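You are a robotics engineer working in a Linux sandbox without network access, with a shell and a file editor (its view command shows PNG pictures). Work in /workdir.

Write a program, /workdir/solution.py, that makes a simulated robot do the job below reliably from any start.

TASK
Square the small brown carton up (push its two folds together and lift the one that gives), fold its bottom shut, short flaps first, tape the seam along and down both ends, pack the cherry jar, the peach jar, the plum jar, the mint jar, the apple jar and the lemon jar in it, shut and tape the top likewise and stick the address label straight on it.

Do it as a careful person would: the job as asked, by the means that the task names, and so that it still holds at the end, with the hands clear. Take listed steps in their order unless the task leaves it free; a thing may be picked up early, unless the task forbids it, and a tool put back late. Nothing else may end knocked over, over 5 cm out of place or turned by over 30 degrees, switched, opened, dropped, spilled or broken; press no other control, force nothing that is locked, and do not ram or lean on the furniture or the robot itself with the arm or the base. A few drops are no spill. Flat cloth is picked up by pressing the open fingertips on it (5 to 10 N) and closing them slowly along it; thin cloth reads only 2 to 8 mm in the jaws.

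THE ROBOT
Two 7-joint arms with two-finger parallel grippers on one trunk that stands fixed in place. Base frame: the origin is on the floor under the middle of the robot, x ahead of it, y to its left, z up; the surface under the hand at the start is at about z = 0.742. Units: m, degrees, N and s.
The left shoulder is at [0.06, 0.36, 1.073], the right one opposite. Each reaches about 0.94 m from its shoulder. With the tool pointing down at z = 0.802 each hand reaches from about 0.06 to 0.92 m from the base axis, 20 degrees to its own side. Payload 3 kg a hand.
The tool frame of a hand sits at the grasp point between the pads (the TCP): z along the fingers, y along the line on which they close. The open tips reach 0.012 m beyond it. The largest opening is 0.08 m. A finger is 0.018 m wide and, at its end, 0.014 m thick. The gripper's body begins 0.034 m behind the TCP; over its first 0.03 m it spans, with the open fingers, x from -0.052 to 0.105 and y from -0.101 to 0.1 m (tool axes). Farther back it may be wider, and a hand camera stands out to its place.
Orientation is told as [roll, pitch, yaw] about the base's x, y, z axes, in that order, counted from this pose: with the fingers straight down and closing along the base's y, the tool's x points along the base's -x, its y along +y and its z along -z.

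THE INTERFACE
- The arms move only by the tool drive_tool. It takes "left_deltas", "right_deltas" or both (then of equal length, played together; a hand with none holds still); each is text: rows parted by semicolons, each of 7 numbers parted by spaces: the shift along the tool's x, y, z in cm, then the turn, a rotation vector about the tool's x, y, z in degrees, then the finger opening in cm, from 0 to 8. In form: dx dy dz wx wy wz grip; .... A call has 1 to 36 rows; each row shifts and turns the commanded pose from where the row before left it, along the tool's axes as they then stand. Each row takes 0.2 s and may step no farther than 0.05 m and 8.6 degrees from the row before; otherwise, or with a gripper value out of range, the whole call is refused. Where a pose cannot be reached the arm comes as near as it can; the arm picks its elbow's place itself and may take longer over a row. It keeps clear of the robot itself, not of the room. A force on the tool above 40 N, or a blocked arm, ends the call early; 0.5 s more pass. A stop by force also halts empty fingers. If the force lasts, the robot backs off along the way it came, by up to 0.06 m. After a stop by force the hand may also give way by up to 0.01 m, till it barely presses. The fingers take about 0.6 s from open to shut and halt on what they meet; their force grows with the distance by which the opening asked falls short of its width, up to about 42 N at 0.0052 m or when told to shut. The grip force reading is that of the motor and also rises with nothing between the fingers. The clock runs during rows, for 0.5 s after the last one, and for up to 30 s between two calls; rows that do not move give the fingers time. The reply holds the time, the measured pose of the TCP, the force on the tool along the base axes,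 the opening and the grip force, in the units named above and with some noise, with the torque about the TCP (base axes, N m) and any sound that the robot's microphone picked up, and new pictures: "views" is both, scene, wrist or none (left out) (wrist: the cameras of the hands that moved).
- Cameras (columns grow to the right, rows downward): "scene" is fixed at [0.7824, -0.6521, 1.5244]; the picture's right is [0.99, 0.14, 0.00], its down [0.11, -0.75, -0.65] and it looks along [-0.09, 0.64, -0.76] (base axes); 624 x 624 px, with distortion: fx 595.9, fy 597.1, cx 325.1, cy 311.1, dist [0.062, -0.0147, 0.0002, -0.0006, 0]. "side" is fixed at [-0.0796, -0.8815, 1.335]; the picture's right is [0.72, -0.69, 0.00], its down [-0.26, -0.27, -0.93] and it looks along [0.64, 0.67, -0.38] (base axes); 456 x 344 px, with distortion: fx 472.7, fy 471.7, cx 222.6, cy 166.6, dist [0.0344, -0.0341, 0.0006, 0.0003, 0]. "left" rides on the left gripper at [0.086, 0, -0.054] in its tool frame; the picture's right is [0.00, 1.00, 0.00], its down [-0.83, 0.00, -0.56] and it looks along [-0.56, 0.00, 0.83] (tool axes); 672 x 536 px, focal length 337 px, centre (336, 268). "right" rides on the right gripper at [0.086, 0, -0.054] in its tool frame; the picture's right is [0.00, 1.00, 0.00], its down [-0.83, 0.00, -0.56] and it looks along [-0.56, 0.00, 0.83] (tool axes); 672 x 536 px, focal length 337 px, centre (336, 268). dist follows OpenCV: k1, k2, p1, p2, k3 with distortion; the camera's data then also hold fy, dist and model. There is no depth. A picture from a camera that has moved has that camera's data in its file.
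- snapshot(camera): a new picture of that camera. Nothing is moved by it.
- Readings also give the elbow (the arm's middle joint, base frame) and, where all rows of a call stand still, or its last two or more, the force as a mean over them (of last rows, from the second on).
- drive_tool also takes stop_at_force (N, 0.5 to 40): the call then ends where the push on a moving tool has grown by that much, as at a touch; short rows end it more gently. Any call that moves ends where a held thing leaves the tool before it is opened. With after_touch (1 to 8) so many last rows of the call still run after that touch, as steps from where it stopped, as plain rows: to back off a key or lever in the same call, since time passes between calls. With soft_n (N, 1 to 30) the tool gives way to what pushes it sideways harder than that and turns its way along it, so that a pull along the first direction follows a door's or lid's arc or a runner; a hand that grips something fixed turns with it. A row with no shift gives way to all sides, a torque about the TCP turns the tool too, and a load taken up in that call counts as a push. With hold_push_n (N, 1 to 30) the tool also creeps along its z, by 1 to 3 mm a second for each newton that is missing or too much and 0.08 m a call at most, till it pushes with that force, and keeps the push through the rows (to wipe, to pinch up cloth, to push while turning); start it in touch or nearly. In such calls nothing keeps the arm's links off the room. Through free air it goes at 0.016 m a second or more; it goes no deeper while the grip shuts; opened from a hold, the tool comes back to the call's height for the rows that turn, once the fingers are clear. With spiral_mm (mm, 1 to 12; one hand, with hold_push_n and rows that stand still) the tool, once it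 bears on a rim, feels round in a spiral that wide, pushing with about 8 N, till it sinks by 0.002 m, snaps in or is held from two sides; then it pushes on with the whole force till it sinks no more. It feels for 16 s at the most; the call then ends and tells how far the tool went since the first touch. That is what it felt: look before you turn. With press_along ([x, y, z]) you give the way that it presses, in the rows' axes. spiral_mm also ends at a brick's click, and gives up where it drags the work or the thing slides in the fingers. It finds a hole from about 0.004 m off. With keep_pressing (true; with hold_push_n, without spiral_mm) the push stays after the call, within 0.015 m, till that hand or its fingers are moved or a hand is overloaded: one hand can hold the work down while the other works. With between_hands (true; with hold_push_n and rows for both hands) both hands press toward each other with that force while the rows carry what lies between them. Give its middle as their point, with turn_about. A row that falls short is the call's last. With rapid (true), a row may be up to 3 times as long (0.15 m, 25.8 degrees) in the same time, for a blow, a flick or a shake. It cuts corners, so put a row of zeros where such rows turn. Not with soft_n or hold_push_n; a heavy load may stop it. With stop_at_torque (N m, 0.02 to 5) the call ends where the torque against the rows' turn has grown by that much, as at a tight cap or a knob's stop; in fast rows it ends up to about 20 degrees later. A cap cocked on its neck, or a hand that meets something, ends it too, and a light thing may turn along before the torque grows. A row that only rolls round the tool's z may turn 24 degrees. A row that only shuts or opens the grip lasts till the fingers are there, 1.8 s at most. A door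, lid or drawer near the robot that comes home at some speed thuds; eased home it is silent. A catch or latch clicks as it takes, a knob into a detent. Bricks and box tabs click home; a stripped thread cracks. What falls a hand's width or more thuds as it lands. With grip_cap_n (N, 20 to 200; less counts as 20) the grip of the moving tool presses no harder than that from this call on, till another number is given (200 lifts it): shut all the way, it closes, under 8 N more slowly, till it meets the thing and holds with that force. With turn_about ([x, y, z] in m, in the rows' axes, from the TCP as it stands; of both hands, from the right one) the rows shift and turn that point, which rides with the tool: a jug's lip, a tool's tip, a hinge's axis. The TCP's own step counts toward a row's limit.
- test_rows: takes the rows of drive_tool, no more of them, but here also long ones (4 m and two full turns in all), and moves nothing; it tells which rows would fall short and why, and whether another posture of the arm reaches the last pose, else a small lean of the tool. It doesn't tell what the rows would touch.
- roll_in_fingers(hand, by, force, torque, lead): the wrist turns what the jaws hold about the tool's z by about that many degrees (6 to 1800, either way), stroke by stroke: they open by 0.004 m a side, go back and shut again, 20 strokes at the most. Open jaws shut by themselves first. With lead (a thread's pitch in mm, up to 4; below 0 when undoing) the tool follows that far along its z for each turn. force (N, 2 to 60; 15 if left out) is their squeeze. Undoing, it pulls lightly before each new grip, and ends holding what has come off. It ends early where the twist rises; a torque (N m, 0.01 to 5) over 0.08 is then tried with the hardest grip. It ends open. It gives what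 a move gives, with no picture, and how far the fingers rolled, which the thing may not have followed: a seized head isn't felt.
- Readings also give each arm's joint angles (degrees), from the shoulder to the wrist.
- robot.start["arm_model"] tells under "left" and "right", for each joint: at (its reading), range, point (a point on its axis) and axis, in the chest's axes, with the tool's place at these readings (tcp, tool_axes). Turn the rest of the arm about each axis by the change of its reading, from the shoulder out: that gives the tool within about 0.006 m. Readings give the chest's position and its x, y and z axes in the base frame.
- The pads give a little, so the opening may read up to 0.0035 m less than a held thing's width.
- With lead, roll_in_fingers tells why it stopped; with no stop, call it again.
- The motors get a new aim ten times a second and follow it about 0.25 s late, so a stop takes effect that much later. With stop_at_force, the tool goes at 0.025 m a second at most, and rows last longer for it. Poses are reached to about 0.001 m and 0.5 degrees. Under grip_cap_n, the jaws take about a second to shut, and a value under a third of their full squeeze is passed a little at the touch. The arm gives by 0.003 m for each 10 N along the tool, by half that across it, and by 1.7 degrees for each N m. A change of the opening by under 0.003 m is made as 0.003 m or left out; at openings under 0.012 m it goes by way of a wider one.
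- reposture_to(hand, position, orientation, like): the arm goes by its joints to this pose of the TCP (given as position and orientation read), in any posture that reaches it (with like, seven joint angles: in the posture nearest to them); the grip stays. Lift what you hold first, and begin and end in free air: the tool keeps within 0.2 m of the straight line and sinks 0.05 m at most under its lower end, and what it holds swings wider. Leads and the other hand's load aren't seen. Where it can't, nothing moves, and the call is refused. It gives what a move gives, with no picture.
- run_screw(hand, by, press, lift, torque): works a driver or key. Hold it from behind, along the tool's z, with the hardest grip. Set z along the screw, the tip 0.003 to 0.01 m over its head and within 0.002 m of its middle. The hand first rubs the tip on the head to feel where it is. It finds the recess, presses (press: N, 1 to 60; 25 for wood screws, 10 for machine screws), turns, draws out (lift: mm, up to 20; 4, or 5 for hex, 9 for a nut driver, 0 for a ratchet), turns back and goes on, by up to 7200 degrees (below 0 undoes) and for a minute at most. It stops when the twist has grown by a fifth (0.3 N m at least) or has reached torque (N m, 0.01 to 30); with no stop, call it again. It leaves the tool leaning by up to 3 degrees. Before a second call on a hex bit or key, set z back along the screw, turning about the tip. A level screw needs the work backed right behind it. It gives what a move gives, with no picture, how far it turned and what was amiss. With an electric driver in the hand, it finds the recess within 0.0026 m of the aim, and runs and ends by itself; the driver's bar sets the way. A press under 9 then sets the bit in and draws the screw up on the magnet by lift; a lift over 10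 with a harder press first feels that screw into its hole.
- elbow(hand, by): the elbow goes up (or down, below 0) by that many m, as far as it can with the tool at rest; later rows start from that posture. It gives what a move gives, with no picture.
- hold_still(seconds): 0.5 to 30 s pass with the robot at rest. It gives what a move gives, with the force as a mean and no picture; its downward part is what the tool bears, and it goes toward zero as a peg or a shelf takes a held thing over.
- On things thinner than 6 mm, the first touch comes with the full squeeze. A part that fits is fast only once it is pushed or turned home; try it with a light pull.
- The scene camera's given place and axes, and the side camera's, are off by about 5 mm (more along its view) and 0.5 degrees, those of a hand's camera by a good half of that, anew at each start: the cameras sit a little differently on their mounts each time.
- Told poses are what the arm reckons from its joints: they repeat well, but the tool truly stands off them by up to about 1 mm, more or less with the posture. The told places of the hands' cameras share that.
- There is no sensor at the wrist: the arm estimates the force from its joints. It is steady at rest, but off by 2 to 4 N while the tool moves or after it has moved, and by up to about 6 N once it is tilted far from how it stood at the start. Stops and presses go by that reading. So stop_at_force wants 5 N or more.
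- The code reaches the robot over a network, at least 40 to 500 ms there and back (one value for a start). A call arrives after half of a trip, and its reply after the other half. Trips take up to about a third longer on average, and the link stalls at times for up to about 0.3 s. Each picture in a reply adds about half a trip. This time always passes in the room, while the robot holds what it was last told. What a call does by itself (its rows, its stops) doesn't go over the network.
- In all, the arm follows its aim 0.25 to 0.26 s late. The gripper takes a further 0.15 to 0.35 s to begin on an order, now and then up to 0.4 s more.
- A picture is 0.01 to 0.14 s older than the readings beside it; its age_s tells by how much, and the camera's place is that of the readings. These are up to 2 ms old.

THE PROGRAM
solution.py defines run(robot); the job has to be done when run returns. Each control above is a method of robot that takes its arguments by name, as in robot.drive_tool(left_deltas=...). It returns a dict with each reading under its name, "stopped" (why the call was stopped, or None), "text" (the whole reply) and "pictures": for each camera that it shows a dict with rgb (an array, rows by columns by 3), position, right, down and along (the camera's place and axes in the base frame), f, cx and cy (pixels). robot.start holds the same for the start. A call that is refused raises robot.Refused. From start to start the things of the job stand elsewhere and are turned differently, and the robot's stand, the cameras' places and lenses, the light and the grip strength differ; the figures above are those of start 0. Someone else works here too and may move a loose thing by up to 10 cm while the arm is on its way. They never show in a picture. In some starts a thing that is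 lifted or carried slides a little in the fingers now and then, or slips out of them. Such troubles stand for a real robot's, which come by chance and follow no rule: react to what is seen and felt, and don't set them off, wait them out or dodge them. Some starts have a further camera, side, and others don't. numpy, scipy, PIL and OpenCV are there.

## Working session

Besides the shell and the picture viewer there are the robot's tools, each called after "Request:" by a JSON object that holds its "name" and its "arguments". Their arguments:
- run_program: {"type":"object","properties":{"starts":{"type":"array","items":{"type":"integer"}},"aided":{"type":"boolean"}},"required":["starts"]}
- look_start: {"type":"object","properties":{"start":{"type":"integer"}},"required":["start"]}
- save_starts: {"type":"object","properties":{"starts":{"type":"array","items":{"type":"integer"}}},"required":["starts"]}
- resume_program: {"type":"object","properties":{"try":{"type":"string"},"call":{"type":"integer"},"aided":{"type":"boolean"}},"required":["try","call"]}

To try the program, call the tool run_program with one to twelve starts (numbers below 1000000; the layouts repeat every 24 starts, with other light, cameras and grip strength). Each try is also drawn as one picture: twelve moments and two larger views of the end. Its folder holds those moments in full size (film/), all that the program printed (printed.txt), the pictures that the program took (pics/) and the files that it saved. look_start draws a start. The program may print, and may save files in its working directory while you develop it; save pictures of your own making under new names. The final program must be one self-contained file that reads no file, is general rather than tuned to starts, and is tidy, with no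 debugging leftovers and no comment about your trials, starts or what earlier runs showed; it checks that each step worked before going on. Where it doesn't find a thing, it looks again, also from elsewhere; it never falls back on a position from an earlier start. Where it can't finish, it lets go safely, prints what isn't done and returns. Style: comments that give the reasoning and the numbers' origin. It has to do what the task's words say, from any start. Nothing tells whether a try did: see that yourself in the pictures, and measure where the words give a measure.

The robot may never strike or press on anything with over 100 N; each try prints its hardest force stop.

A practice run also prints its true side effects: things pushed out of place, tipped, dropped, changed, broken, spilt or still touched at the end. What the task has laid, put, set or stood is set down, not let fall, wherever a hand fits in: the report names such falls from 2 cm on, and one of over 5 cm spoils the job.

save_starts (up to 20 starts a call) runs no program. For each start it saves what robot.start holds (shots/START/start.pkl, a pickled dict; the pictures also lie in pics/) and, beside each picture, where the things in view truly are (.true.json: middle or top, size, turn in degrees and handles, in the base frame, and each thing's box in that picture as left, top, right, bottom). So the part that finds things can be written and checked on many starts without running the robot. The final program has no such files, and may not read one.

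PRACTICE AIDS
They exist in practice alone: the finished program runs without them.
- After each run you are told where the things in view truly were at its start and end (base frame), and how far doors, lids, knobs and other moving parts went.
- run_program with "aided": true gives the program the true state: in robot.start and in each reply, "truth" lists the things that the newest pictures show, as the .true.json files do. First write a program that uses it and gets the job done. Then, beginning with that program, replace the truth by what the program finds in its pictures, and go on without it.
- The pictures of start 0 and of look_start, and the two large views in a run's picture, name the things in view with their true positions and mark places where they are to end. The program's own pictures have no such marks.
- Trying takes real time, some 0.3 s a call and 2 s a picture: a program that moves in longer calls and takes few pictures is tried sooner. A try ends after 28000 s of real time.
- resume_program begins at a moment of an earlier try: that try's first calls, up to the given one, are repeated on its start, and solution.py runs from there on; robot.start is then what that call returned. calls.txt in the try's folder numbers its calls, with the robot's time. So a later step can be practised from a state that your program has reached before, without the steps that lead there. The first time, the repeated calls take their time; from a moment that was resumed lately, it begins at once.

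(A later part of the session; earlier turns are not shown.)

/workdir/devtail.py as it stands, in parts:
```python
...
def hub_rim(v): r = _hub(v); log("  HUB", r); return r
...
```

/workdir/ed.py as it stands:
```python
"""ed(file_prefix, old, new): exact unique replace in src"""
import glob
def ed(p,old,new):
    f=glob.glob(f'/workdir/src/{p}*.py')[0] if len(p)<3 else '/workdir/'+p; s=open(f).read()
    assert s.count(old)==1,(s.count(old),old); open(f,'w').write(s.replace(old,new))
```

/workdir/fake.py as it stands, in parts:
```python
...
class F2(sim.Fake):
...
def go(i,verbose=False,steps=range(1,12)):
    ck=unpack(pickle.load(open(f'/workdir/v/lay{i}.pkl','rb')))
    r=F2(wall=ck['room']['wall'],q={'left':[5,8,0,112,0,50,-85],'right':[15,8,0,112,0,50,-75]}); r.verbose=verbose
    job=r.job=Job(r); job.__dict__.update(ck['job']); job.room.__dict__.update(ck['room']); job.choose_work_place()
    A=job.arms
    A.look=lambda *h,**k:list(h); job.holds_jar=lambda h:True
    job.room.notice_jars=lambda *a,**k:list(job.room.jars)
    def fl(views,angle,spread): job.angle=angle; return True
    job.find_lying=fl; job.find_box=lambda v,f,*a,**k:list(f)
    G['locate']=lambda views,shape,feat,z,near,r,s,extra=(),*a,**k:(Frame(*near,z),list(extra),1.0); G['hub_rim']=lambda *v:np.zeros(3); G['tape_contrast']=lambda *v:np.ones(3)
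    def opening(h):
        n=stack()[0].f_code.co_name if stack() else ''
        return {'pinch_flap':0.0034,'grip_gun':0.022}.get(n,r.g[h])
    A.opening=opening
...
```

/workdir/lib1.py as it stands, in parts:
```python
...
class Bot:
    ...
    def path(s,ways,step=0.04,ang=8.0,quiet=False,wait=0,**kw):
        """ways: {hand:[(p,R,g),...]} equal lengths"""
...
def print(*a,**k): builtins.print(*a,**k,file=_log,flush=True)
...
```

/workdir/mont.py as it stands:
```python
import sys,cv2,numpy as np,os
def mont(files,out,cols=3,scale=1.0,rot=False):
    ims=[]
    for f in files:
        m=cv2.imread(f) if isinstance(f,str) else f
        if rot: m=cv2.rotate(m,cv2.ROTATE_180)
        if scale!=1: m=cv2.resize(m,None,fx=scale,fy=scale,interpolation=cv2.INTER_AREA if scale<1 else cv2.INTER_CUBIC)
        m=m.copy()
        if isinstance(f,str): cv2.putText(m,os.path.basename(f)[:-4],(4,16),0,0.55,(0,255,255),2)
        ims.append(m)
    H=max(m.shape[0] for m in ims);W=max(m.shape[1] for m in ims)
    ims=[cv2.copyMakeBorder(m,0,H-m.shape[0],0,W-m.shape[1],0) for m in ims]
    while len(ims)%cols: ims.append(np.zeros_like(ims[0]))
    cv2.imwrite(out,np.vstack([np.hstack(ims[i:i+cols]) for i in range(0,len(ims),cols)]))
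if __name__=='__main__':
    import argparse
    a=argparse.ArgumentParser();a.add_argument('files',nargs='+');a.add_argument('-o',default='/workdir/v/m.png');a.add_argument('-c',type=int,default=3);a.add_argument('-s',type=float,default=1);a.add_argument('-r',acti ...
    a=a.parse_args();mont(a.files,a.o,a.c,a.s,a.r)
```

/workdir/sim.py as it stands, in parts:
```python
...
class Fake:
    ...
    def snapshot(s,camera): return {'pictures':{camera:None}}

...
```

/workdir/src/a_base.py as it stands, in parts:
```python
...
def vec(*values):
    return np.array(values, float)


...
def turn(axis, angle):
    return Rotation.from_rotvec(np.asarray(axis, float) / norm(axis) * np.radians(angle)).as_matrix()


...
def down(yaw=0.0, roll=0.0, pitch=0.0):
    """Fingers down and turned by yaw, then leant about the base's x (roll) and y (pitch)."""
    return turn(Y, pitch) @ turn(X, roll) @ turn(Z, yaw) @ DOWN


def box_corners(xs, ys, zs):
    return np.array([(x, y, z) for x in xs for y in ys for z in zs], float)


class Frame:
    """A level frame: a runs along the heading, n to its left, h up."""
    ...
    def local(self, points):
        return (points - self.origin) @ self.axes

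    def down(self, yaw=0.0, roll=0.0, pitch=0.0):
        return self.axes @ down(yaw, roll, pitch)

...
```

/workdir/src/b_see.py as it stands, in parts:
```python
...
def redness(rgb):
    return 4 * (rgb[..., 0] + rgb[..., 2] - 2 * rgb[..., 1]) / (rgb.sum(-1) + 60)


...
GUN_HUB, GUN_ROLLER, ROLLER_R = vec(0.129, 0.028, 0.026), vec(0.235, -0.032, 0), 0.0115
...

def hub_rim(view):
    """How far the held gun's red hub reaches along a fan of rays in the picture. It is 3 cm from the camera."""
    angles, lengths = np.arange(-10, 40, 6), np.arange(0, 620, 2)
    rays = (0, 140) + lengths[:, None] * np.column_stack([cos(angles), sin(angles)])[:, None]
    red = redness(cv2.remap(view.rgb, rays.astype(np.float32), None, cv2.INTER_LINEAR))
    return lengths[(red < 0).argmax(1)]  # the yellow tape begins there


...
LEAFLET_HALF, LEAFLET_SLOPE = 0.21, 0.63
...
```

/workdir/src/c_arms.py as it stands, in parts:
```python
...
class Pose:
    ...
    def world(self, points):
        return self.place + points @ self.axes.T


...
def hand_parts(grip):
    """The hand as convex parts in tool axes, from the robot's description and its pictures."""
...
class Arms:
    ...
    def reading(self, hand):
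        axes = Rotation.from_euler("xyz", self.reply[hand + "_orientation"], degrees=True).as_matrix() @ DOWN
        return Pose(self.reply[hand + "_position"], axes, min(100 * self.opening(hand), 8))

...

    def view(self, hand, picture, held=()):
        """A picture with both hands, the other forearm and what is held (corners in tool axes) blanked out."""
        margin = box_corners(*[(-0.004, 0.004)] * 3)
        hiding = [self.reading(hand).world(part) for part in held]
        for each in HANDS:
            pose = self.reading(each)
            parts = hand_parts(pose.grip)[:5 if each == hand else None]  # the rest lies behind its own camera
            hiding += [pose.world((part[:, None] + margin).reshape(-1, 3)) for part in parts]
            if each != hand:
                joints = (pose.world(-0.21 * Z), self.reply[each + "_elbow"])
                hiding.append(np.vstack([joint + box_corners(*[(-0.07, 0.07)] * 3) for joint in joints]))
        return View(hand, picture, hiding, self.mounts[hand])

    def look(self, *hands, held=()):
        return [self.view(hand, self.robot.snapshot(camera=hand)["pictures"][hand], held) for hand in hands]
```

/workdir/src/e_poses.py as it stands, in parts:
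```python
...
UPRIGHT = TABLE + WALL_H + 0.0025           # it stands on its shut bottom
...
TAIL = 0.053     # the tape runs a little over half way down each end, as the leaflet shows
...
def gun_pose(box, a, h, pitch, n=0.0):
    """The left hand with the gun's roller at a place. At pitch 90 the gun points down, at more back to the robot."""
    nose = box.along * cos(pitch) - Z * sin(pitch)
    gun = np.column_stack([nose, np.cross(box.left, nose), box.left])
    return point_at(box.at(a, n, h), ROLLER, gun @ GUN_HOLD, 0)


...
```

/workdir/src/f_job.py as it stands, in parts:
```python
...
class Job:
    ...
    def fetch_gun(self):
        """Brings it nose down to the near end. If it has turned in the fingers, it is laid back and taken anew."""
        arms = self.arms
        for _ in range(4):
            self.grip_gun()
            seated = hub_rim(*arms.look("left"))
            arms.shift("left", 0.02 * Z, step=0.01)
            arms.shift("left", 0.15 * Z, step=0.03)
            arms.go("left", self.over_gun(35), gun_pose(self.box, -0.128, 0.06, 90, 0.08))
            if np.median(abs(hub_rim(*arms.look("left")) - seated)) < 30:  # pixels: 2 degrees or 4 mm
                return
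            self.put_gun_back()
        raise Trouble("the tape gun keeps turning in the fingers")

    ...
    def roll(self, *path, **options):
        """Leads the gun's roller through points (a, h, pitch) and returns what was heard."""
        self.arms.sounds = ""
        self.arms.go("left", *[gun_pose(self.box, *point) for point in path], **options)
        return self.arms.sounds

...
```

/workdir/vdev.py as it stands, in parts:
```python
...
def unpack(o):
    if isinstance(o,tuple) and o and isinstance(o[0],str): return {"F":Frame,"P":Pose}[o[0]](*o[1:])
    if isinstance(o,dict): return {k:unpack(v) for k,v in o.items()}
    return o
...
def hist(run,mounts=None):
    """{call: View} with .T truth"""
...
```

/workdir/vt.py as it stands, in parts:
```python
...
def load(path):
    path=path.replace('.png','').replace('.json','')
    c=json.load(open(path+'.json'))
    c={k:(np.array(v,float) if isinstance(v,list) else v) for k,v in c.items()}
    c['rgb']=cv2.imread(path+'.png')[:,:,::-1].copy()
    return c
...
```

```bash
cd /workdir && awk '/^LAYOUT/{l=$2; w=$4$5$6; k=0} /roll:/{k++; if(k==21) print l,w,$8,"|",$4,$6}' /tmp/f.txt | tr '\n' ';'; python3 - <<'E'
import pickle
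for i in range(24):
    r=pickle.load(open(f'/workdir/v/lay{i}.pkl','rb'))['room']; print(i,['%.3f'%v for v in r['leaflet'][1:4]],'%.3f'%r['front'],end='; ')
E
```

```text
0 [0.6130.02 22 | 50 98;1 [0.6130.03 12 | 50 235;2 [0.6130.02 24 | 50 140;3 [0.6130.02 9 | 50 143;4 [0.6130.02 4 | 50 188;5 [0.6130.02 10 | 50 94;6 [0.6130.04 23 | 50 233;7 [0.6130.03 22 | 50 239;8 [0.6130.02 6 | 50 149;9 [0.6130.02 18 | 50 144;10 [0.6130.02 0 | 50 245;11 [0.6130.03 23 | 50 235;12 [0.6140.07 11 | 50 225;13 [0.6120.02 13 | 50 95;14 [0.6120.06 11 | 50 221;15 [0.6140.02 9 | 50 151;16 [0.6140.05 8 | 50 231;17 [0.6120.02 17 | 50 146;18 [0.6140.03 24 | 50 242;19 [0.6120.02 18 | 50 142;20 [0.6140.02 0 | 50 140;21 [0.6120.03 24 | 50 239;22 [0.6140.02 11 | 50 139;23 [0.6140.02 24 | 50 148;0 ['0.879', '-0.032', '0.041'] 0.545; 1 ['0.866', '0.144', '-2.194'] 0.545; 2 ['0.882', '0.020', '0.144'] 0.545; 3 ['0.869', '0.001', '2.004'] 0.545; 4 ['0.858', '0.058', '-0.210'] 0.545; 5 ['0.858', '-0.052', '-1.811'] 0.545; 6 ['0.881', '0.119', '-0.018'] 0.545; 7 ['0.879', '0.117', '-0.125'] 0.545; 8 ['0.860', '0.050', '0.000'] 0.545; 9 ['0.870', '0.023', '-2.243'] 0.545; 10 ['0.851', '0.160', '0.009'] 0.545; 11 ['0.881', '0.117', '0.266'] 0.545; 12 ['0.869', '0.124', '2.027'] 0.546; 13 ['0.872', '-0.049', '1.267'] 0.544; 14 ['0.864', '0.116', '-1.275'] 0.544; 15 ['0.862', '0.042', '-1.767'] 0.546; 16 ['0.868', '0.089', '3.317'] 0.546; 17 ['0.875', '0.007', '1.405'] 0.544; 18 ['0.882', '0.116', '0.178'] 0.546; 19 ['0.867', '-0.003', '-2.729'] 0.544; 20 ['0.851', '-0.000', '-0.870'] 0.546; 21 ['0.880', '0.119', '-0.034'] 0.544; 22 ['0.860', '0.042', '-4.198'] 0.546; 23 ['0.882', '0.018', '0.056'] 0.546; 
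```

```bash
cd /workdir && cat > /tmp/c.py <<'E'
import sys; sys.path.insert(0,'/workdir')
from vdev import *
import vdev
r=unpack(pickle.load(open('/workdir/v/lay10.pkl','rb')))['room']; L=r['leaflet']
for lean in (0,15,17):
  vdev.GUN_HOLD=down(180)@turn(Y,lean); vdev.ROLLER=(GUN_ROLLER-vec(.05,0,-.011*(lean>0)))@vdev.GUN_HOLD
  for hd in (20,23):
    box=Frame(.613,.02,hd,UPRIGHT); o=[]
    for p in (144,138,134,126):
        pose=gun_pose(box,.116,-.055,p); best=(9,)
        for i,part in enumerate(hand_parts(2.2)):
            a,n,h=L.local(pose.world(part)).T; d=(LEAFLET_SLOPE*h-a)/np.hypot(1,LEAFLET_SLOPE)
            if d.min()<best[0]: best=(d.min(),i,part[d.argmin()],h[d.argmin()])
        o.append('%d: %.0f p%d %s h%.2f'%(p,best[0]*1000,*best[1:]))
    print(lean,hd,*o[:2],[x[:8] for x in o[2:]])
E
python3 /tmp/c.py; ls runs/047_start0/film | head -3
```

```text
0 20 144: 9 p3 [-0.022  0.101 -0.034] h0.10 138: 27 p3 [-0.022  0.101 -0.034] h0.12 ['134: 39 ', '126: 66 ']
0 23 144: 16 p3 [-0.022  0.101 -0.034] h0.10 138: 33 p3 [-0.022  0.101 -0.034] h0.12 ['134: 46 ', '126: 72 ']
15 20 144: 1 p3 [-0.022  0.101 -0.034] h0.11 138: 20 p3 [-0.022  0.101 -0.034] h0.13 ['134: 33 ', '126: 60 ']
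15 23 144: 7 p3 [-0.022  0.101 -0.034] h0.11 138: 25 p3 [-0.022  0.101 -0.034] h0.13 ['134: 38 ', '126: 66 ']
17 20 144: 0 p3 [-0.022  0.101 -0.034] h0.11 138: 19 p3 [-0.022  0.101 -0.034] h0.13 ['134: 32 ', '126: 60 ']
17 23 144: 6 p3 [-0.022  0.101 -0.034] h0.11 138: 25 p3 [-0.022  0.101 -0.034] h0.13 ['134: 38 ', '126: 65 ']
00_507s.png
01_539s.png
02_600s.png
```

```bash
cd /workdir && python3 - <<'E'
from ed import ed
ed('f','(-touch - 0.02, -TAIL, 70))','(-touch - 0.02, -TAIL, 74))')
ed('f','roll((-touch - 0.012, -TAIL, 70), step','roll((-touch - 0.012, -TAIL, 74), step')
ed('f','roll((aim, -0.011, 70), step','roll((aim, -0.011, 74), step')
ed('f','(near + 0.003, 0.001, 76), (near + 0.005, 0.009, 84)','(near + 0.003, 0.001, 78), (near + 0.005, 0.009, 85)')
ed('f','roll((aim, -TAIL - 0.002, tipped), step=0.006, wait=2):','roll((aim, -TAIL - 0.002, 140), step=0.006, wait=2):  # any more and the hand nears the leaflet')
ed('f','roll((far + 0.007, -TAIL, tipped), step=0.005)','roll((far + 0.007, -TAIL, 140), step=0.005)')
ed('f','((138, 0), (134, 0),','((137, 0), (134, 0),')
ed('b','rays = (0, 140) +','rays = (130, 80) +')
ed('b','np.arange(-10, 40, 6), np.arange(0, 620, 2)','np.arange(0, 100, 10), np.arange(0, 440, 2)')
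E
./mk 5 061_start20:5
```

```text
('061_start20', 5) resume call 151
```

Request:
{"name": "resume_program", "arguments": {"try": "061_start20", "call": 151, "aided": true}}

```text
start 20: the program ran to its end; ended at 423 s after 81 calls; force stops 0; side effects: gift carton back bottom is still touched; gift carton front bottom is still touched; picture: runs/068_start20/film.png
truly, at the start (base frame, m): cherry jar middle [0.628, 0.261, 0.77], turned 161.0 degrees; small brown carton inside top [0.679, 0.086, 0.82], turned -97.0 degrees; peach jar middle [0.729, 0.295, 0.77], turned -90.0 degrees; plum jar middle [0.823, 0.292, 0.77], turned -84.0 degrees; mint jar middle [0.674, -0.364, 0.77], turned 160.0 degrees; apple jar middle [0.633, -0.207, 0.77], turned 70.0 degrees; lemon jar middle [0.755, -0.215, 0.77], turned -62.0 degrees; address label middle [0.757, -0.335, 0.817], turned -90.0 degrees; label feeder middle [0.783, -0.335, 0.779], turned -90.0 degrees; small brown carton left bottom flap middle [0.643, 0.121, 0.75], turned to 0.0 degrees (shut 90.0, open 0.0); small brown carton front bottom flap middle [0.636, 0.091, 0.744], turned to 0.0 degrees (shut 90.0, open 0.0); small brown carton right wall middle [0.697, -0.098, 0.746], turned to 2.0 degrees (shut 90.0, open 0.0); small brown carton right bottom flap middle [0.618, -0.088, 0.746], turned to -0.0 degrees (shut 90.0, open 0.0); small brown carton back wall middle [0.701, -0.068, 0.753], turned to 178.0 degrees (shut 90.0, open 0.0); small brown carton back bottom flap middle [0.618, -0.058, 0.753], turned to 0.0 degrees (shut 90.0, open 0.0); small brown carton right top flap middle [0.777, -0.107, 0.746], turned to -0.0 degrees (shut 90.0, open 0.0)
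truly, at the end (base frame, m): small brown carton middle [0.638, -0.044, 0.863], turned 17.0 degrees; small brown carton inside top [0.615, 0.029, 0.903], turned 17.0 degrees; peach jar middle [0.593, 0.302, 0.77], turned -128.0 degrees; plum jar middle [0.823, 0.292, 0.77], turned -84.0 degrees; mint jar middle [0.674, -0.364, 0.77], turned 160.0 degrees; apple jar middle [0.592, -0.238, 0.77], turned 68.0 degrees; lemon jar middle [0.755, -0.215, 0.77], turned -62.0 degrees; address label middle [0.757, -0.335, 0.817], turned -90.0 degrees; small brown carton front bottom flap middle [0.627, -0.008, 0.909], turned to 90.3 degrees (shut 90.0, open 0.0); small brown carton right bottom flap middle [0.68, 0.049, 0.905], turned to 90.0 degrees (shut 90.0, open 0.0); small brown carton back bottom flap middle [0.603, 0.066, 0.909], turned to 90.3 degrees (shut 90.0, open 0.0); small brown carton left bottom flap middle [0.549, 0.009, 0.905], turned to 90.0 degrees (shut 90.0, open 0.0); small brown carton right wall middle [0.717, 0.061, 0.863], turned to 90.3 degrees (shut 90.0, open 0.0); small brown carton back wall middle [0.591, 0.102, 0.863], turned to 89.7 degrees (shut 90.0, open 0.0); small brown carton left wall middle [0.513, -0.003, 0.863], turned to 90.3 degrees (shut 90.0, open 0.0); small brown carton right top flap middle [0.716, 0.061, 0.784], turned to 0.8 degrees (shut 90.0, open 0.0)
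truly, parts that move: small brown carton left bottom flap turns from 90 (shut) to 0 (open) degrees: 0 at the start, 0 to 90 on the way, 90 at the end; small brown carton front bottom flap turns from 90 (shut) to 0 (open) degrees: 0 at the start, 0 to 90.3 on the way, 90.3 at the end; small brown carton right wall turns from 90 (shut) to 0 (open) degrees: 2 at the start, 2 to 90.3 on the way, 90.3 at the end; small brown carton right bottom flap turns from 90 (shut) to 0 (open) degrees: -0 at the start, -0 to 90 on the way, 90 at the end; small brown carton back wall turns from 90 (shut) to 0 (open) degrees: 178 at the start, 89.7 to 178 on the way, 89.7 at the end; small brown carton back bottom flap turns from 90 (shut) to 0 (open) degrees: 0 at the start, 0 to 90.3 on the way, 90.3 at the end; small brown carton right top flap turns from 90 (shut) to 0 (open) degrees: -0 at the start, -0 to 0.9 on the way, 0.8 at the end; small brown carton left wall turns from 90 (shut) to 0 (open) degrees: 90.3 at the start, 90.3 to 90.3 on the way, 90.3 at the end
```

```bash
cd /workdir && ./D 068_start20 | grep -v "LOC\|RP"
```

```text
resumed from 061_start20 5
== STEP 5 tape the bottom (call 151, t 270)
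156 1290  F 1,1,-3 g79.9/0 
158 1292  F -0,-1,-1 g49.9/0 
159 1293  F -0,1,-2 g49.9/0 
160 1294  F 0,0,-0 g22.1/25 ROL -0.5,1.3,0.7 T-0.01 
  HUB [292 288 284 282 280 278 278 276 274 272]
162 1311  F -0,0,-5 g22.1/25 ROL -0.5,1.5,-0.7 T0.26 
163 1312  F 1,-0,-6 g22.1/25 ROL -0.2,0.7,0.1 T0.36 
164 1313  F 2,3,-4 g22.1/25 ROL 1.9,0.5,0.1 T-0.01 
  HUB [  0   0   0   0 386   0   0   0   0 354]
166 1322  F 1,2,-4 g22.1/25 ROL 0.9,-0.3,0.8 T0.02 
167 1323  F 2,-0,-6 g22.1/25 ROL 0.2,-0.2,-1.0 T0.52 
168 1324  F 1,0,-5 g22.1/25 ROL -0.4,0.4,2.0 T0.43 
169 1325  F 1,0,-3 g22.1/25 ROL -0.4,0.6,3.6 T0.18 
170 1326  F 1,1,0 g49.9/0 
171 1328  F -1,-2,-1 g49.9/0 
176 1290  F 0,0,-0 g79.9/0 
178 1292  F 2,0,0 g49.9/0 
179 1293  F 2,1,-1 g49.9/0 
180 1294  F 0,1,-0 g22.1/25 ROL -0.2,-0.5,-1.0 T0.23 
  HUB [296 292 288 286 286 284 284 282 282 280]
182 1311  F -2,-0,-8 g22.1/25 ROL -0.8,-0.4,0.2 T0.14 
183 1312  F 1,2,-6 g22.1/25 ROL 0.0,-0.1,0.3 T0.40 
184 1313  F 2,3,-2 g22.1/25 ROL 1.8,0.4,0.0 T0.05 
  HUB [  0   0   0   0 396   0   0   0   0 368]
186 1322  F 1,2,-2 g22.1/26 ROL 1.2,0.6,0.0 T-0.06 
187 1323  F 0,0,-8 g22.1/25 ROL 1.1,0.4,1.1 T0.29 
188 1324  F 1,1,-5 g22.1/25 ROL 0.5,0.7,0.6 T0.37 
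189 1325  F 1,1,-7 g22.1/25 ROL -0.3,0.8,0.7 T0.51 
190 1326  F 1,1,-3 g49.9/0 
191 1328  F 1,2,-2 g49.9/0 
196 1290  F -0,1,-1 g79.9/0 
198 1292  F 0,1,-1 g49.9/0 
199 1293  F -0,-0,-1 g49.9/0 
200 1294  F 1,1,2 g22.1/25 ROL 0.2,0.1,0.5 T0.39 
  HUB [294 288 284 282 282 280 278 276 274 272]
202 1311  F 1,-1,-7 g22.1/25 ROL -0.5,0.4,-0.9 T0.32 
203 1312  F -2,1,-6 g22.1/25 ROL -0.1,1.1,-2.1 T0.18 
204 1313  F 2,2,-4 g22.1/25 ROL 1.8,0.1,1.0 T0.03 
  HUB [  0   0   0   0 384   0   0   0   0 352]
206 1322  F 3,1,-4 g22.1/25 ROL -0.1,0.8,0.9 T-0.05 
207 1323  F 1,-1,-6 g22.1/25 ROL -1.3,-0.7,-2.1 T0.29 
208 1324  F 0,-0,-5 g22.1/25 ROL -0.2,1.8,0.6 T0.37 
209 1325  F 0,1,-4 g22.1/25 ROL -1.1,1.6,3.5 T0.02 
210 1326  F 2,1,-2 g49.9/0 
211 1328  F 1,0,-1 g49.9/0 
216 1290  F 1,2,-1 g79.9/0 
218 1292  F -0,1,-1 g49.9/0 
219 1293  F 0,-0,-1 g49.9/0 
220 1294  F 1,0,2 g22.1/24 ROL 0.1,-0.4,0.7 T0.29 
  HUB [292 288 284 282 280 280 278 276 274 272]
222 1311  F 0,0,-6 g22.1/25 ROL -0.1,0.9,-0.3 T0.39 
223 1312  F -0,1,-7 g22.1/25 ROL -0.4,0.6,0.5 T0.40 
224 1313  F 1,4,-4 g22.1/25 ROL 2.2,0.9,-0.0 T0.03 
  HUB [  0   0   0   0 386   0   0   0   0 354]
226 1322  F 0,2,-4 g22.1/25 ROL -0.4,1.9,0.4 T0.04 
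227 1323  F 0,-0,-6 g22.1/25 ROL -0.8,0.1,-3.1 T0.21 
228 1324  F 0,-0,-4 g22.1/25 ROL -0.6,1.2,-0.7 T0.34 
229 1325  F 2,-2,0 g22.1/24 ROL -1.2,0.3,3.1 T-0.00 
230 1326  F 1,-0,1 g49.9/0 
231 1328  F 1,0,-3 g49.9/0 
== TROUBLE the tape gun keeps turning in the fingers ['tape:1410', 'fetch_gun:1317']
     .6150 .0290 .8630 psi 17.4 
```

```bash
cd /workdir && python3 -c "
from vdev import *
H=hist('068_start20'); ks=list(H); print(ks[:6])
for k in (161,165):
    v=H[k]; print(k,[v.rgb[y,x] for x,y in((130,80),(60,150),(300,200),(450,150),(200,330))])
cv2.imwrite('v/m.png',np.hstack([cv2.imread(H[k].file) for k in (161,165)]))
"
```

```text
[153, 155, 157, 161, 165, 173]
161 [array([180.,  60.,  52.], dtype=float32), array([185.,  63.,  54.], dtype=float32), array([185.,  62.,  54.], dtype=float32), array([188., 132.,  59.], dtype=float32), array([182.,  72.,  62.], dtype=float32)]
165 [array([112.,  41.,  35.], dtype=float32), array([113.,  38.,  33.], dtype=float32), array([nan, nan, nan], dtype=float32), array([nan, nan, nan], dtype=float32), array([nan, nan, nan], dtype=float32)]
```

View /workdir/v/m.png

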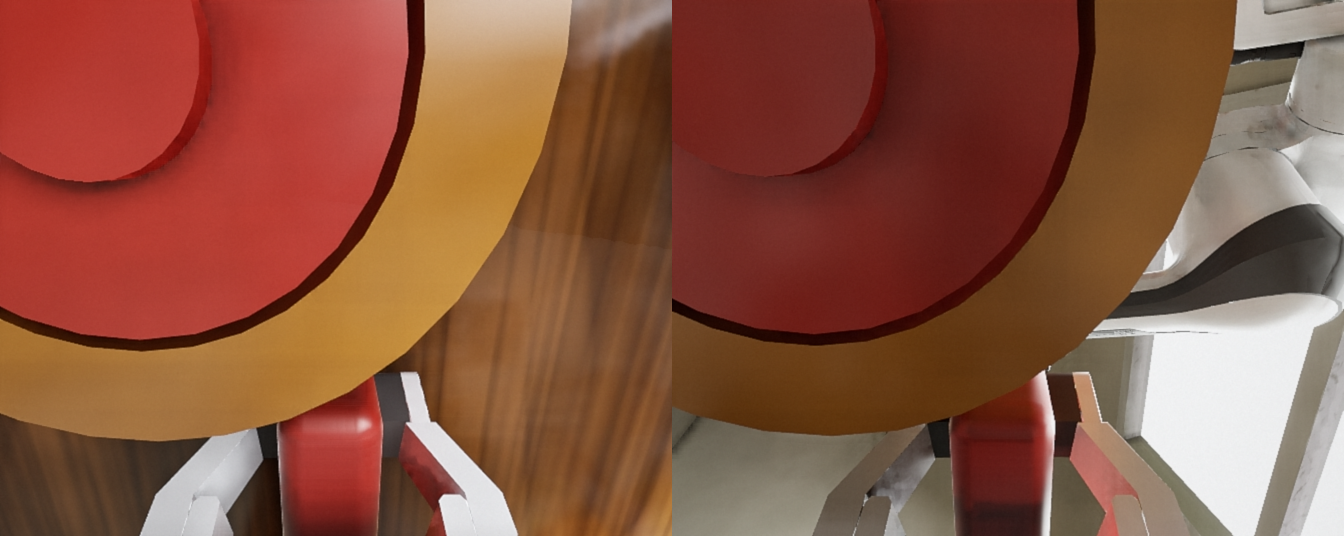

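```bash
cd /workdir && python3 - <<'E'
from ed import ed
ed('c','''    def view(self, hand, picture, held=()):
        """A picture with both hands, the other forearm and what is held (corners in tool axes) blanked out."""
        margin = box_corners(*[(-0.004, 0.004)] * 3)
        hiding = [self.reading(hand).world(part) for part in held]
''','''    def view(self, hand, picture):
        """A picture with both hands and the other forearm blanked out."""
        margin, hiding = box_corners(*[(-0.004, 0.004)] * 3), []
''')
ed('c','''    def look(self, *hands, held=()):
        return [self.view(hand, self.robot.snapshot(camera=hand)["pictures"][hand], held) for hand in hands]''',
'''    def picture(self, hand):
        return self.robot.snapshot(camera=hand)["pictures"][hand]

    def look(self, *hands):
        return [self.view(hand, self.picture(hand)) for hand in hands]''')
ed('b','def hub_rim(view):','def hub_rim(picture):')
ed('b','''    red = redness(cv2.remap(view.rgb, rays''','''    red = redness(cv2.remap(picture["rgb"].astype(np.float32), rays''')
ed('b',"It is 3 cm from the camera.","It is 4 cm from the camera.")
ed('f','seated = hub_rim(*arms.look("left"))','seated = hub_rim(arms.picture("left"))')
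ed('f','''            if np.median(abs(hub_rim(*arms.look("left")) - seated)) < 30:  # pixels: 2 degrees or 4 mm''','''            if np.median(abs(hub_rim(arms.picture("left")) - seated)) < 30:  # pixels: 4 mm''')
ed('fake.py','A.look=lambda *h,**k:list(h);','A.look=lambda *h,**k:list(h); A.picture=lambda h:h;')
E
./mk 5 061_start20:5
```

```text
('061_start20', 5) resume call 151
```

Request:
{"name": "resume_program", "arguments": {"try": "061_start20", "call": 151, "aided": true}}

```text
start 20: the program ran to its end; ended at 423 s after 81 calls; force stops 0; side effects: gift carton back bottom is still touched; gift carton front bottom is still touched; picture: runs/069_start20/film.png
truly, at the start (base frame, m): cherry jar middle [0.628, 0.261, 0.77], turned 161.0 degrees; small brown carton inside top [0.679, 0.086, 0.82], turned -97.0 degrees; peach jar middle [0.729, 0.295, 0.77], turned -90.0 degrees; plum jar middle [0.823, 0.292, 0.77], turned -84.0 degrees; mint jar middle [0.674, -0.364, 0.77], turned 160.0 degrees; apple jar middle [0.633, -0.207, 0.77], turned 70.0 degrees; lemon jar middle [0.755, -0.215, 0.77], turned -62.0 degrees; address label middle [0.757, -0.335, 0.817], turned -90.0 degrees; label feeder middle [0.783, -0.335, 0.779], turned -90.0 degrees; small brown carton left bottom flap middle [0.643, 0.121, 0.75], turned to 0.0 degrees (shut 90.0, open 0.0); small brown carton front bottom flap middle [0.636, 0.091, 0.744], turned to 0.0 degrees (shut 90.0, open 0.0); small brown carton right wall middle [0.697, -0.098, 0.746], turned to 2.0 degrees (shut 90.0, open 0.0); small brown carton right bottom flap middle [0.618, -0.088, 0.746], turned to -0.0 degrees (shut 90.0, open 0.0); small brown carton back wall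 middle [0.701, -0.068, 0.753], turned to 178.0 degrees (shut 90.0, open 0.0); small brown carton back bottom flap middle [0.618, -0.058, 0.753], turned to 0.0 degrees (shut 90.0, open 0.0); small brown carton right top flap middle [0.777, -0.107, 0.746], turned to -0.0 degrees (shut 90.0, open 0.0)
truly, at the end (base frame, m): small brown carton middle [0.638, -0.044, 0.863], turned 17.0 degrees; small brown carton inside top [0.615, 0.029, 0.903], turned 17.0 degrees; peach jar middle [0.593, 0.302, 0.77], turned -128.0 degrees; plum jar middle [0.823, 0.292, 0.77], turned -84.0 degrees; mint jar middle [0.674, -0.364, 0.77], turned 160.0 degrees; apple jar middle [0.592, -0.238, 0.77], turned 68.0 degrees; lemon jar middle [0.755, -0.215, 0.77], turned -62.0 degrees; address label middle [0.757, -0.335, 0.817], turned -90.0 degrees; small brown carton front bottom flap middle [0.627, -0.008, 0.909], turned to 90.3 degrees (shut 90.0, open 0.0); small brown carton right bottom flap middle [0.68, 0.049, 0.905], turned to 90.0 degrees (shut 90.0, open 0.0); small brown carton back bottom flap middle [0.603, 0.066, 0.909], turned to 90.3 degrees (shut 90.0, open 0.0); small brown carton left bottom flap middle [0.549, 0.009, 0.905], turned to 90.0 degrees (shut 90.0, open 0.0); small brown carton right wall middle [0.717, 0.061, 0.863], turned to 90.3 degrees (shut 90.0, open 0.0); small brown carton back wall middle [0.591, 0.102, 0.863], turned to 89.7 degrees (shut 90.0, open 0.0); small brown carton left wall middle [0.513, -0.003, 0.863], turned to 90.3 degrees (shut 90.0, open 0.0); small brown carton right top flap middle [0.716, 0.061, 0.784], turned to 0.8 degrees (shut 90.0, open 0.0)
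truly, parts that move: small brown carton left bottom flap turns from 90 (shut) to 0 (open) degrees: 0 at the start, 0 to 90 on the way, 90 at the end; small brown carton front bottom flap turns from 90 (shut) to 0 (open) degrees: 0 at the start, 0 to 90.3 on the way, 90.3 at the end; small brown carton right wall turns from 90 (shut) to 0 (open) degrees: 2 at the start, 2 to 90.3 on the way, 90.3 at the end; small brown carton right bottom flap turns from 90 (shut) to 0 (open) degrees: -0 at the start, -0 to 90 on the way, 90 at the end; small brown carton back wall turns from 90 (shut) to 0 (open) degrees: 178 at the start, 89.7 to 178 on the way, 89.7 at the end; small brown carton back bottom flap turns from 90 (shut) to 0 (open) degrees: 0 at the start, 0 to 90.3 on the way, 90.3 at the end; small brown carton right top flap turns from 90 (shut) to 0 (open) degrees: -0 at the start, -0 to 0.9 on the way, 0.8 at the end; small brown carton left wall turns from 90 (shut) to 0 (open) degrees: 90.3 at the start, 90.3 to 90.3 on the way, 90.3 at the end
```

```bash
cd /workdir && ./D 069_start20 | grep -v "LOC\|RP" | tail -n +10
```

```text
164 1315  F 2,3,-4 g22.1/25 ROL 2.0,0.3,0.7 T0.06 
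  HUB [422 412 406 396 384 380   0 366 356 352]
166 1324  F 2,2,-6 g22.1/24 ROL 1.2,0.1,0.2 T-0.05 
167 1325  F 1,-0,-8 g22.1/24 ROL -0.8,-1.1,-1.3 T0.40 
168 1326  F 0,1,-4 g22.1/25 ROL -0.5,-0.3,2.0 T0.37 
169 1327  F 2,0,-3 g22.1/25 ROL -0.3,0.1,4.6 T0.25 
170 1328  F 2,1,-1 g49.9/0 
171 1330  F 1,-0,-2 g49.9/0 
176 1292  F -0,1,-0 g79.9/0 
178 1294  F 1,1,-0 g49.9/0 
179 1295  F 2,0,0 g49.9/0 
180 1296  F 1,1,1 g22.1/25 ROL 0.8,0.9,0.4 T0.15 
  HUB [294 292 288 288 288 288 286 286 284 282]
182 1313  F 1,2,-6 g22.1/25 ROL 0.4,-0.1,-0.6 T0.48 
183 1314  F 1,1,-6 g22.1/25 ROL -0.4,0.4,-1.2 T0.51 
184 1315  F 2,3,-3 g22.1/25 ROL 1.4,-0.2,0.4 T0.04 
  HUB [400 416 408 402 392   0   0 378 368 362]
186 1324  F 2,3,-3 g22.1/25 ROL 0.5,0.5,0.0 T0.07 
187 1325  F 0,-1,-7 g22.1/25 ROL -0.7,-0.9,-2.5 T0.27 
188 1326  F 1,0,-4 g22.1/25 ROL -1.4,-0.4,-0.5 T0.57 
189 1327  F -2,0,-3 g22.1/25 ROL -0.9,-0.7,2.7 T-0.22 
190 1328  F -2,1,0 g49.9/0 
191 1330  F -1,1,-3 g49.9/0 
196 1292  F 0,2,0 g79.9/0 
198 1294  F 0,-1,-1 g49.9/0 
199 1295  F 1,0,-0 g49.9/0 
200 1296  F -1,-0,-0 g22.1/25 ROL 0.4,0.3,0.6 T-0.06 
  HUB [294 290 286 284 284 284 284 282 280 278]
202 1313  F 1,1,-6 g22.1/25 ROL 0.5,1.0,-0.9 T0.49 
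203 1314  F 2,0,-7 g22.1/26 ROL -0.0,0.2,-0.5 T0.37 
204 1315  F 0,1,-3 g22.1/25 ROL 0.6,-0.0,0.0 T-0.04 
  HUB [430 388 410 400 392   0   0 376 368 338]
206 1324  F 1,2,-4 g22.1/25 ROL 0.4,-0.3,-0.4 T0.00 
207 1325  F -1,-1,-5 g22.1/25 ROL -0.5,0.5,-3.5 T0.05 
208 1326  F -1,1,-5 g22.1/25 ROL -1.3,0.4,-0.6 T0.30 
209 1327  F 1,-0,-4 g22.1/25 ROL -1.7,0.4,2.0 T-0.04 
210 1328  F -1,1,-1 g49.9/0 
211 1330  F 2,1,-1 g49.9/0 
216 1292  F 1,2,-1 g79.9/0 
218 1294  F 2,-0,-1 g49.9/0 
219 1295  F -0,-1,-0 g49.9/0 
220 1296  F -0,-1,1 g22.1/25 ROL 0.4,0.0,-0.0 T0.10 
  HUB [294 290 288 286 286 286 284 282 280 278]
222 1313  F 2,1,-6 g22.1/25 ROL -0.1,0.4,-0.4 T0.47 
223 1314  F 0,-0,-7 g22.1/25 ROL -0.4,-0.2,-0.4 T0.26 
224 1315  F 0,2,-5 g22.1/26 ROL 1.7,-0.3,0.3 T-0.01 
  HUB [426 414 406 402 390   0   0 376 364 360]
226 1324  F 1,2,-5 g22.1/25 ROL 1.5,-0.2,0.1 T0.01 
227 1325  F -0,-1,-7 g22.1/26 ROL 0.5,-0.3,-1.7 T0.28 
228 1326  F 1,2,-5 g22.1/25 ROL -0.6,0.5,0.2 T0.48 
229 1327  F 1,1,-3 g22.1/25 ROL -0.4,0.1,3.3 T0.13 
230 1328  F 2,-0,-1 g49.9/0 
231 1330  F 1,0,-2 g49.9/0 
== TROUBLE the tape gun keeps turning in the fingers ['tape:1412', 'fetch_gun:1319']
     .6150 .0290 .8630 psi 17.4 
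```

```bash
cd /workdir && python3 - <<'E'
from ed import ed
ed('b','''    red = redness(cv2.remap(picture["rgb"].astype(np.float32), rays.astype(np.float32), None, cv2.INTER_LINEAR))
    return lengths[(red < 0).argmax(1)]  # the yellow tape begins there''','''    rgb = cv2.blur(cv2.remap(picture["rgb"], rays.astype(np.float32), None, cv2.INTER_LINEAR), (3, 1)) + 1.0
    yellow = (rgb[..., 1] - rgb[..., 2]) / rgb[..., 0]
    return lengths[(yellow[:, 5:] - yellow[:, :-5]).argmax(1)]  # the tape begins there''')
E
python3 -c "
from vdev import *
for run in ('065_start20','066_start20','068_start20','069_start20'):
    H=hist(run)
    for k,v in list(H.items())[:12]:
        if v.hand=='left' and v.arms.opening('left')<0.03: print(run,k,hub_rim({'rgb':cv2.imread(v.file)[:,:,::-1].copy()}))
"
```

```text
Traceback (most recent call last):
  File "<string>", line 4, in <module>
    H=hist(run)
  File "/workdir/vdev.py", line 37, in hist
    mounts=mounts or ckpt(run)['arms']['mounts']; out={}
                     ~~~~^^^^^
  File "/workdir/vdev.py", line 32, in ckpt
    f=sorted(glob.glob(f'/workdir/runs/{run}/ck*.pkl'),key=lambda f:int(f.split('ck')[-1][:-4]))[-1] if i is None else f'/workdir/runs/{run}/ck{i}.pkl'
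      ~~~~~~~~~~~~~~~~~~~~~~~~~~~~~~~~~~~~~~~~~~~~~~~~~~~~~~~~~~~~~~~~~~~~~~~~~~~~~~~~~~~~~~~~~~^^^^
IndexError: list index out of range
```

```bash
cd /workdir && python3 -c "
from vdev import *
for run in ('066_start20','068_start20','069_start20'):
    H=hist(run)
    for k,v in list(H.items())[:10]:
        if v.hand=='left' and v.arms.opening('left')<0.03: print(run,k,hub_rim({'rgb':cv2.imread(v.file)[:,:,::-1].copy()}))
"
```

```text
066_start20 160 [324 322 324 324 330 328 326 322 320 314]
066_start20 164 [252 250 244 230 228 222 214 202 188 178]
066_start20 179 [322 324 328 332 334 334 334 330 326 322]
066_start20 183 [250 252 248 240 228 230 220 210 198 188]
068_start20 161 [282 280 278 276 272 272 264 262 260 258]
068_start20 165 [280 276 274 272 270 266 266 264 258 256]
068_start20 181 [286 284 280 280 278 278 272 268 266 266]
068_start20 185 [284 282 280 276 278 278 276 276 272 274]
069_start20 161 [286 280 278 276 272 272 264 262 258 256]
069_start20 165 [282 274 274 270 268 266 264 262 258 256]
069_start20 181 [288 284 282 280 280 282 274 272 266 268]
069_start20 185 [282 282 278 276 274 274 276 274 270 270]
```

```bash
cd /workdir && python3 - <<'E'
from ed import ed
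ed('f','< 30:  # pixels: 4 mm','< 15:  # pixels: 4 degrees or 3 mm')
E
./mk 5 061_start20:5
```

```text
('061_start20', 5) resume call 151
```

Request:
{"name": "resume_program", "arguments": {"try": "061_start20", "call": 151, "aided": true}}

```text
start 20: the program ran to its end; ended at 387 s after 64 calls; force stops 0; side effects: gift carton front bottom is still touched; gift gun is still touched; picture: runs/070_start20/film.png
truly, at the start (base frame, m): cherry jar middle [0.628, 0.261, 0.77], turned 161.0 degrees; small brown carton inside top [0.679, 0.086, 0.82], turned -97.0 degrees; peach jar middle [0.729, 0.295, 0.77], turned -90.0 degrees; plum jar middle [0.823, 0.292, 0.77], turned -84.0 degrees; mint jar middle [0.674, -0.364, 0.77], turned 160.0 degrees; apple jar middle [0.633, -0.207, 0.77], turned 70.0 degrees; lemon jar middle [0.755, -0.215, 0.77], turned -62.0 degrees; address label middle [0.757, -0.335, 0.817], turned -90.0 degrees; label feeder middle [0.783, -0.335, 0.779], turned -90.0 degrees; small brown carton left bottom flap middle [0.643, 0.121, 0.75], turned to 0.0 degrees (shut 90.0, open 0.0); small brown carton front bottom flap middle [0.636, 0.091, 0.744], turned to 0.0 degrees (shut 90.0, open 0.0); small brown carton right wall middle [0.697, -0.098, 0.746], turned to 2.0 degrees (shut 90.0, open 0.0); small brown carton right bottom flap middle [0.618, -0.088, 0.746], turned to -0.0 degrees (shut 90.0, open 0.0); small brown carton back wall middle [0.701, -0.068, 0.753], turned to 178.0 degrees (shut 90.0, open 0.0); small brown carton back bottom flap middle [0.618, -0.058, 0.753], turned to 0.0 degrees (shut 90.0, open 0.0); small brown carton right top flap middle [0.777, -0.107, 0.746], turned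 to -0.0 degrees (shut 90.0, open 0.0)
truly, at the end (base frame, m): small brown carton middle [0.638, -0.044, 0.863], turned 17.0 degrees; small brown carton inside top [0.615, 0.029, 0.903], turned 17.0 degrees; peach jar middle [0.593, 0.302, 0.77], turned -128.0 degrees; plum jar middle [0.823, 0.292, 0.77], turned -84.0 degrees; mint jar middle [0.674, -0.364, 0.77], turned 160.0 degrees; apple jar middle [0.592, -0.238, 0.77], turned 68.0 degrees; lemon jar middle [0.755, -0.215, 0.77], turned -62.0 degrees; address label middle [0.757, -0.335, 0.817], turned -90.0 degrees; small brown carton front bottom flap middle [0.627, -0.008, 0.909], turned to 90.2 degrees (shut 90.0, open 0.0); red tape gun middle [0.744, 0.071, 1.003], turned -158.0 degrees; small brown carton right bottom flap middle [0.68, 0.049, 0.905], turned to 89.9 degrees (shut 90.0, open 0.0); small brown carton left bottom flap middle [0.549, 0.009, 0.905], turned to 89.9 degrees (shut 90.0, open 0.0); small brown carton back bottom flap middle [0.603, 0.066, 0.909], turned to 90.2 degrees (shut 90.0, open 0.0); small brown carton left wall middle [0.513, -0.003, 0.863], turned to 90.4 degrees (shut 90.0, open 0.0); small brown carton right wall middle [0.717, 0.061, 0.863], turned to 90.4 degrees (shut 90.0, open 0.0); small brown carton front top flap middle [0.638, -0.043, 0.78], turned to 2.1 degrees (shut 90.0, open 0.0)
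truly, parts that move: small brown carton left bottom flap turns from 90 (shut) to 0 (open) degrees: 0 at the start, 0 to 90 on the way, 89.9 at the end; small brown carton front bottom flap turns from 90 (shut) to 0 (open) degrees: 0 at the start, 0 to 90.3 on the way, 90.2 at the end; small brown carton right wall turns from 90 (shut) to 0 (open) degrees: 2 at the start, 2 to 90.4 on the way, 90.4 at the end; small brown carton right bottom flap turns from 90 (shut) to 0 (open) degrees: -0 at the start, -0 to 90 on the way, 89.9 at the end; small brown carton back wall turns from 90 (shut) to 0 (open) degrees: 178 at the start, 89.7 to 178 on the way, 89.7 at the end; small brown carton back bottom flap turns from 90 (shut) to 0 (open) degrees: 0 at the start, 0 to 90.3 on the way, 90.2 at the end; small brown carton right top flap turns from 90 (shut) to 0 (open) degrees: -0 at the start, -0 to -0 on the way, -0 at the end; small brown carton left wall turns from 90 (shut) to 0 (open) degrees: 90.3 at the start, 90.3 to 90.4 on the way, 90.4 at the end
```

```bash
cd /workdir && ./D 070_start20 | grep -v "LOC\|RP" | tail -n +10
```

```text
164 1316  F 1,2,-4 g22.1/24 ROL 1.3,0.7,0.1 T0.02 
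  HUB [282 280 276 274 272 270 268 266 262 264]
166 1336  F 2,2,-3 g22.1/25 ROL -0.5,1.5,-0.2 T0.02 
167 1336  F 0,2,-5 g22.1/25 ROL -0.4,1.1,-1.1 T0.10 
168 1357  F 0,2,-5 g22.1/25 ROL -0.6,1.5,-0.9 T0.03 
169 1357  F -1,3,-6 g22.1/25 ROL -0.6,2.0,-1.0 T0.11 
170 1357  F -2,2,-3 g22.1/25 ROL -4.2,1.8,-2.3 T0.59 
171 1357  F -4,2,-2 g22.1/25 ROL -4.7,1.4,-2.5 T0.66 
172 1357  F -5,1,-2 g22.1/25 ROL -5.0,1.3,-2.5 T0.76 
173 1357  F -6,-0,-2 g22.1/25 ROL -4.8,1.2,-2.2 T0.68 
174 1336  F -3,2,-6 g22.3/25 ROL -4.3,1.0,-2.2 T0.71 heard: rip 
175 1336  F -0,1,-4 g22.1/25 ROL 1.1,0.5,-0.7 T-0.12 heard: rip 
176 1366  F 1,2,4 g22.1/26 ROL 1.6,0.7,0.7 T-0.22 
177 1366  F 1,2,6 g22.1/25 ROL 1.4,0.7,2.3 T-0.24 
178 1336  F -2,2,6 g22.1/25 ROL -0.4,2.4,2.2 T0.20 heard: rip 
179 1342  |r .635,-.038,.931 lag 0.0,-0.4,0.5 F -4,2,-0 g79.9/0 
180 1343  |r .635,-.038,.926 lag 0.2,-0.5,8.1 F -8,0,18 g79.9/0 
181 1336  F -0,1,3 g22.1/25 ROL -0.1,0.8,0.5 T0.37 heard: rip, rip, rip, rip, rip 
182 1336  F 1,2,-3 g22.1/25 ROL 2.1,0.5,-2.1 T-0.26 
183 1336  F 2,1,-3 g22.1/25 ROL 1.0,2.1,-0.9 T-0.31 
184 1376  F 0,2,-4 g22.1/25 ROL 1.1,1.3,-1.0 T-0.16 
185 1376  F 3,-0,-2 g22.1/26 ROL 2.8,2.4,-1.7 T-0.54 
186 1376  F 3,3,-4 g22.1/26 ROL 3.6,1.9,-2.3 T-0.62 
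187 1376  F 5,2,-4 g22.1/25 ROL 4.4,2.3,-2.6 T-0.58 
188 1376  F 5,3,-4 g22.1/25 ROL 4.7,2.1,-2.3 T-0.61 
189 1336  F 2,3,-1 g22.3/25 ROL 2.9,0.3,-1.7 T-0.69 
190 1336  F -0,2,-4 g22.3/25 ROL -0.9,0.1,-0.5 T-0.19 
191 1336  F 1,3,-3 g22.3/25 ROL -0.1,1.3,-1.0 T-0.31 
192 1376  F 1,2,-4 g22.3/26 ROL 0.5,1.3,-0.6 T-0.27 
193 1376  F 2,2,-2 g22.3/25 ROL 0.7,1.2,-0.6 T-0.40 
194 1376  F 4,4,-3 g22.3/25 ROL 3.7,1.5,-2.6 T-0.88 
195 1376  F 3,5,-2 g22.6/25 ROL 4.0,1.9,-3.1 T-0.83 heard: rip 
196 1376  F 4,5,-3 g22.6/25 ROL 4.0,1.4,-2.6 T-0.74 
197 1376  F 5,4,-2 g22.6/25 ROL 4.1,1.2,-2.8 T-0.73 
198 1336  F 4,2,-2 g22.8/25 ROL 2.2,0.3,-1.9 T-0.64 
199 1336  F 0,2,-1 g22.8/25 ROL 0.0,0.7,-1.1 T-0.39 
200 1336  F 1,2,-4 g22.8/25 ROL 0.0,0.6,-0.8 T-0.19 
201 1376  F 1,2,-4 g22.8/25 ROL 0.3,0.9,-0.9 T-0.24 
202 1376  F 1,1,-3 g22.8/25 ROL 0.1,0.6,-0.9 T-0.36 
203 1376  F 6,2,-3 g22.8/26 ROL 3.9,0.8,-2.9 T-0.74 
204 1376  F 6,2,-3 g23.0/25 ROL 4.3,1.2,-2.6 T-0.79 
205 1376  F 6,2,-4 g23.3/25 ROL 3.7,1.0,-2.3 T-0.76 
206 1376  F 6,2,-3 g23.5/25 ROL 4.4,1.3,-3.3 T-0.70 
207 1336  F 4,2,-2 g23.5/25 ROL 2.7,1.5,-1.9 T-0.74 heard: rip 
208 1336  F 6,4,-2 g23.5/25 ROL 2.9,0.4,-1.0 T-0.57 
209 1336  F 10,5,-2 g23.5/25 ROL 5.7,1.6,-0.3 T-0.79 
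210 1336  F 11,4,2 g23.8/24 ROL 7.6,1.6,0.6 T-0.88 
211 1336  F 11,7,4 g24.0/25 ROL 7.3,1.0,2.1 T-0.81 
212 1336  F 12,6,3 g24.2/25 ROL 8.0,1.3,3.0 T-0.60 
213 1336  F 14,5,8 g24.5/25 ROL 9.4,1.5,4.1 T-0.84 
214 1336  F 15,6,11 g25.0/24 
== TROUBLE the tape is not cut ['tape:1414', 'lay_strip:1386']
     .6150 .0290 .8630 psi 17.4 
```

```bash
cd /workdir && for s in 12 19 14; do echo "== $s"; W=100 ./D 061_start$s | sed -n '/STEP 5/,/STEP 6/p' | grep "ROL" | sed -n '/rip, rip/,/snap/p' | head -16; done; ls runs/070_start20/film
```

```text
== 12
181 1277  F -1,-3,-2 g21.8 ROL -3.0,-0.2,1.7 T0.19 heard: rip, rip, rip, rip 
182 1277  F -1,-4,-5 g22.1 ROL -0.8,0.4,-0.4 T-0.56 heard: rip 
183 1310  F 1,-4,-6 g22.1 ROL 0.6,0.2,-0.8 T-0.78 
184 1310  F 3,-3,-6 g22.1 ROL 3.5,-0.0,-2.2 T-1.15 heard: rip 
185 1277  F 0,-3,-6 g22.1 ROL 3.4,1.2,-2.0 T-0.91 heard: rip 
186 1277  F 4,-0,-7 g22.1 ROL 2.7,1.3,-1.4 T-1.10 
187 1277  F 4,-3,-8 g22.1 ROL 2.7,0.5,-1.2 T-1.01 heard: snap 
== 19
201 1277  F -2,1,1 g21.8 ROL -1.8,0.0,1.1 T0.47 heard: rip, rip, rip, rip 
202 1277  F -3,-1,-4 g21.8 ROL 0.8,0.6,-1.1 T-0.07 heard: rip 
203 1310  F -2,0,-3 g21.8 ROL 1.0,0.6,-1.6 T-0.08 
204 1310  F 1,1,-3 g21.8 ROL 4.3,0.6,-2.5 T-0.46 heard: rip 
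205 1310  F 1,1,-3 g21.8 ROL 4.8,0.6,-2.7 T-0.58 
206 1277  F 2,0,-3 g21.8 ROL 5.0,0.4,-2.8 T-0.70 heard: rip 
207 1277  F 2,2,-3 g21.8 ROL 4.8,-0.0,-1.9 T-0.66 
208 1277  F 1,1,-5 g21.8 ROL 4.6,-0.0,-1.6 T-0.84 heard: snap 
== 14
184 1277  F 2,-2,3 g22.0 ROL -1.9,1.1,1.1 T0.19 heard: rip, rip, rip, rip 
185 1277  F 2,-2,-2 g22.0 ROL 0.2,0.4,-1.1 T-0.16 heard: rip 
186 1310  F 3,-2,-3 g22.0 ROL 1.0,0.9,-0.8 T-0.24 
187 1310  F 6,-2,-2 g22.0 ROL 3.1,0.6,-1.9 T-0.65 
188 1310  F 7,-2,-2 g22.0 ROL 3.2,0.7,-2.3 T-0.84 
189 1310  F 6,-2,-2 g22.2 ROL 3.7,0.8,-1.8 T-0.75 
190 1310  F 7,-1,-1 g22.2 ROL 4.1,0.7,-1.8 T-0.79 
191 1277  F 5,-2,-3 g22.4 ROL 3.4,1.1,-1.5 T-0.88 
192 1277  F 6,-2,-3 g22.4 ROL 2.9,0.8,-1.2 T-0.77 heard: snap 
00_271s.png
01_271s.png
02_286s.png
03_286s.png
04_301s.png
05_318s.png
06_335s.png
07_354s.png
08_373s.png
09_373s.png
10_386s.png
11_387s.png
```

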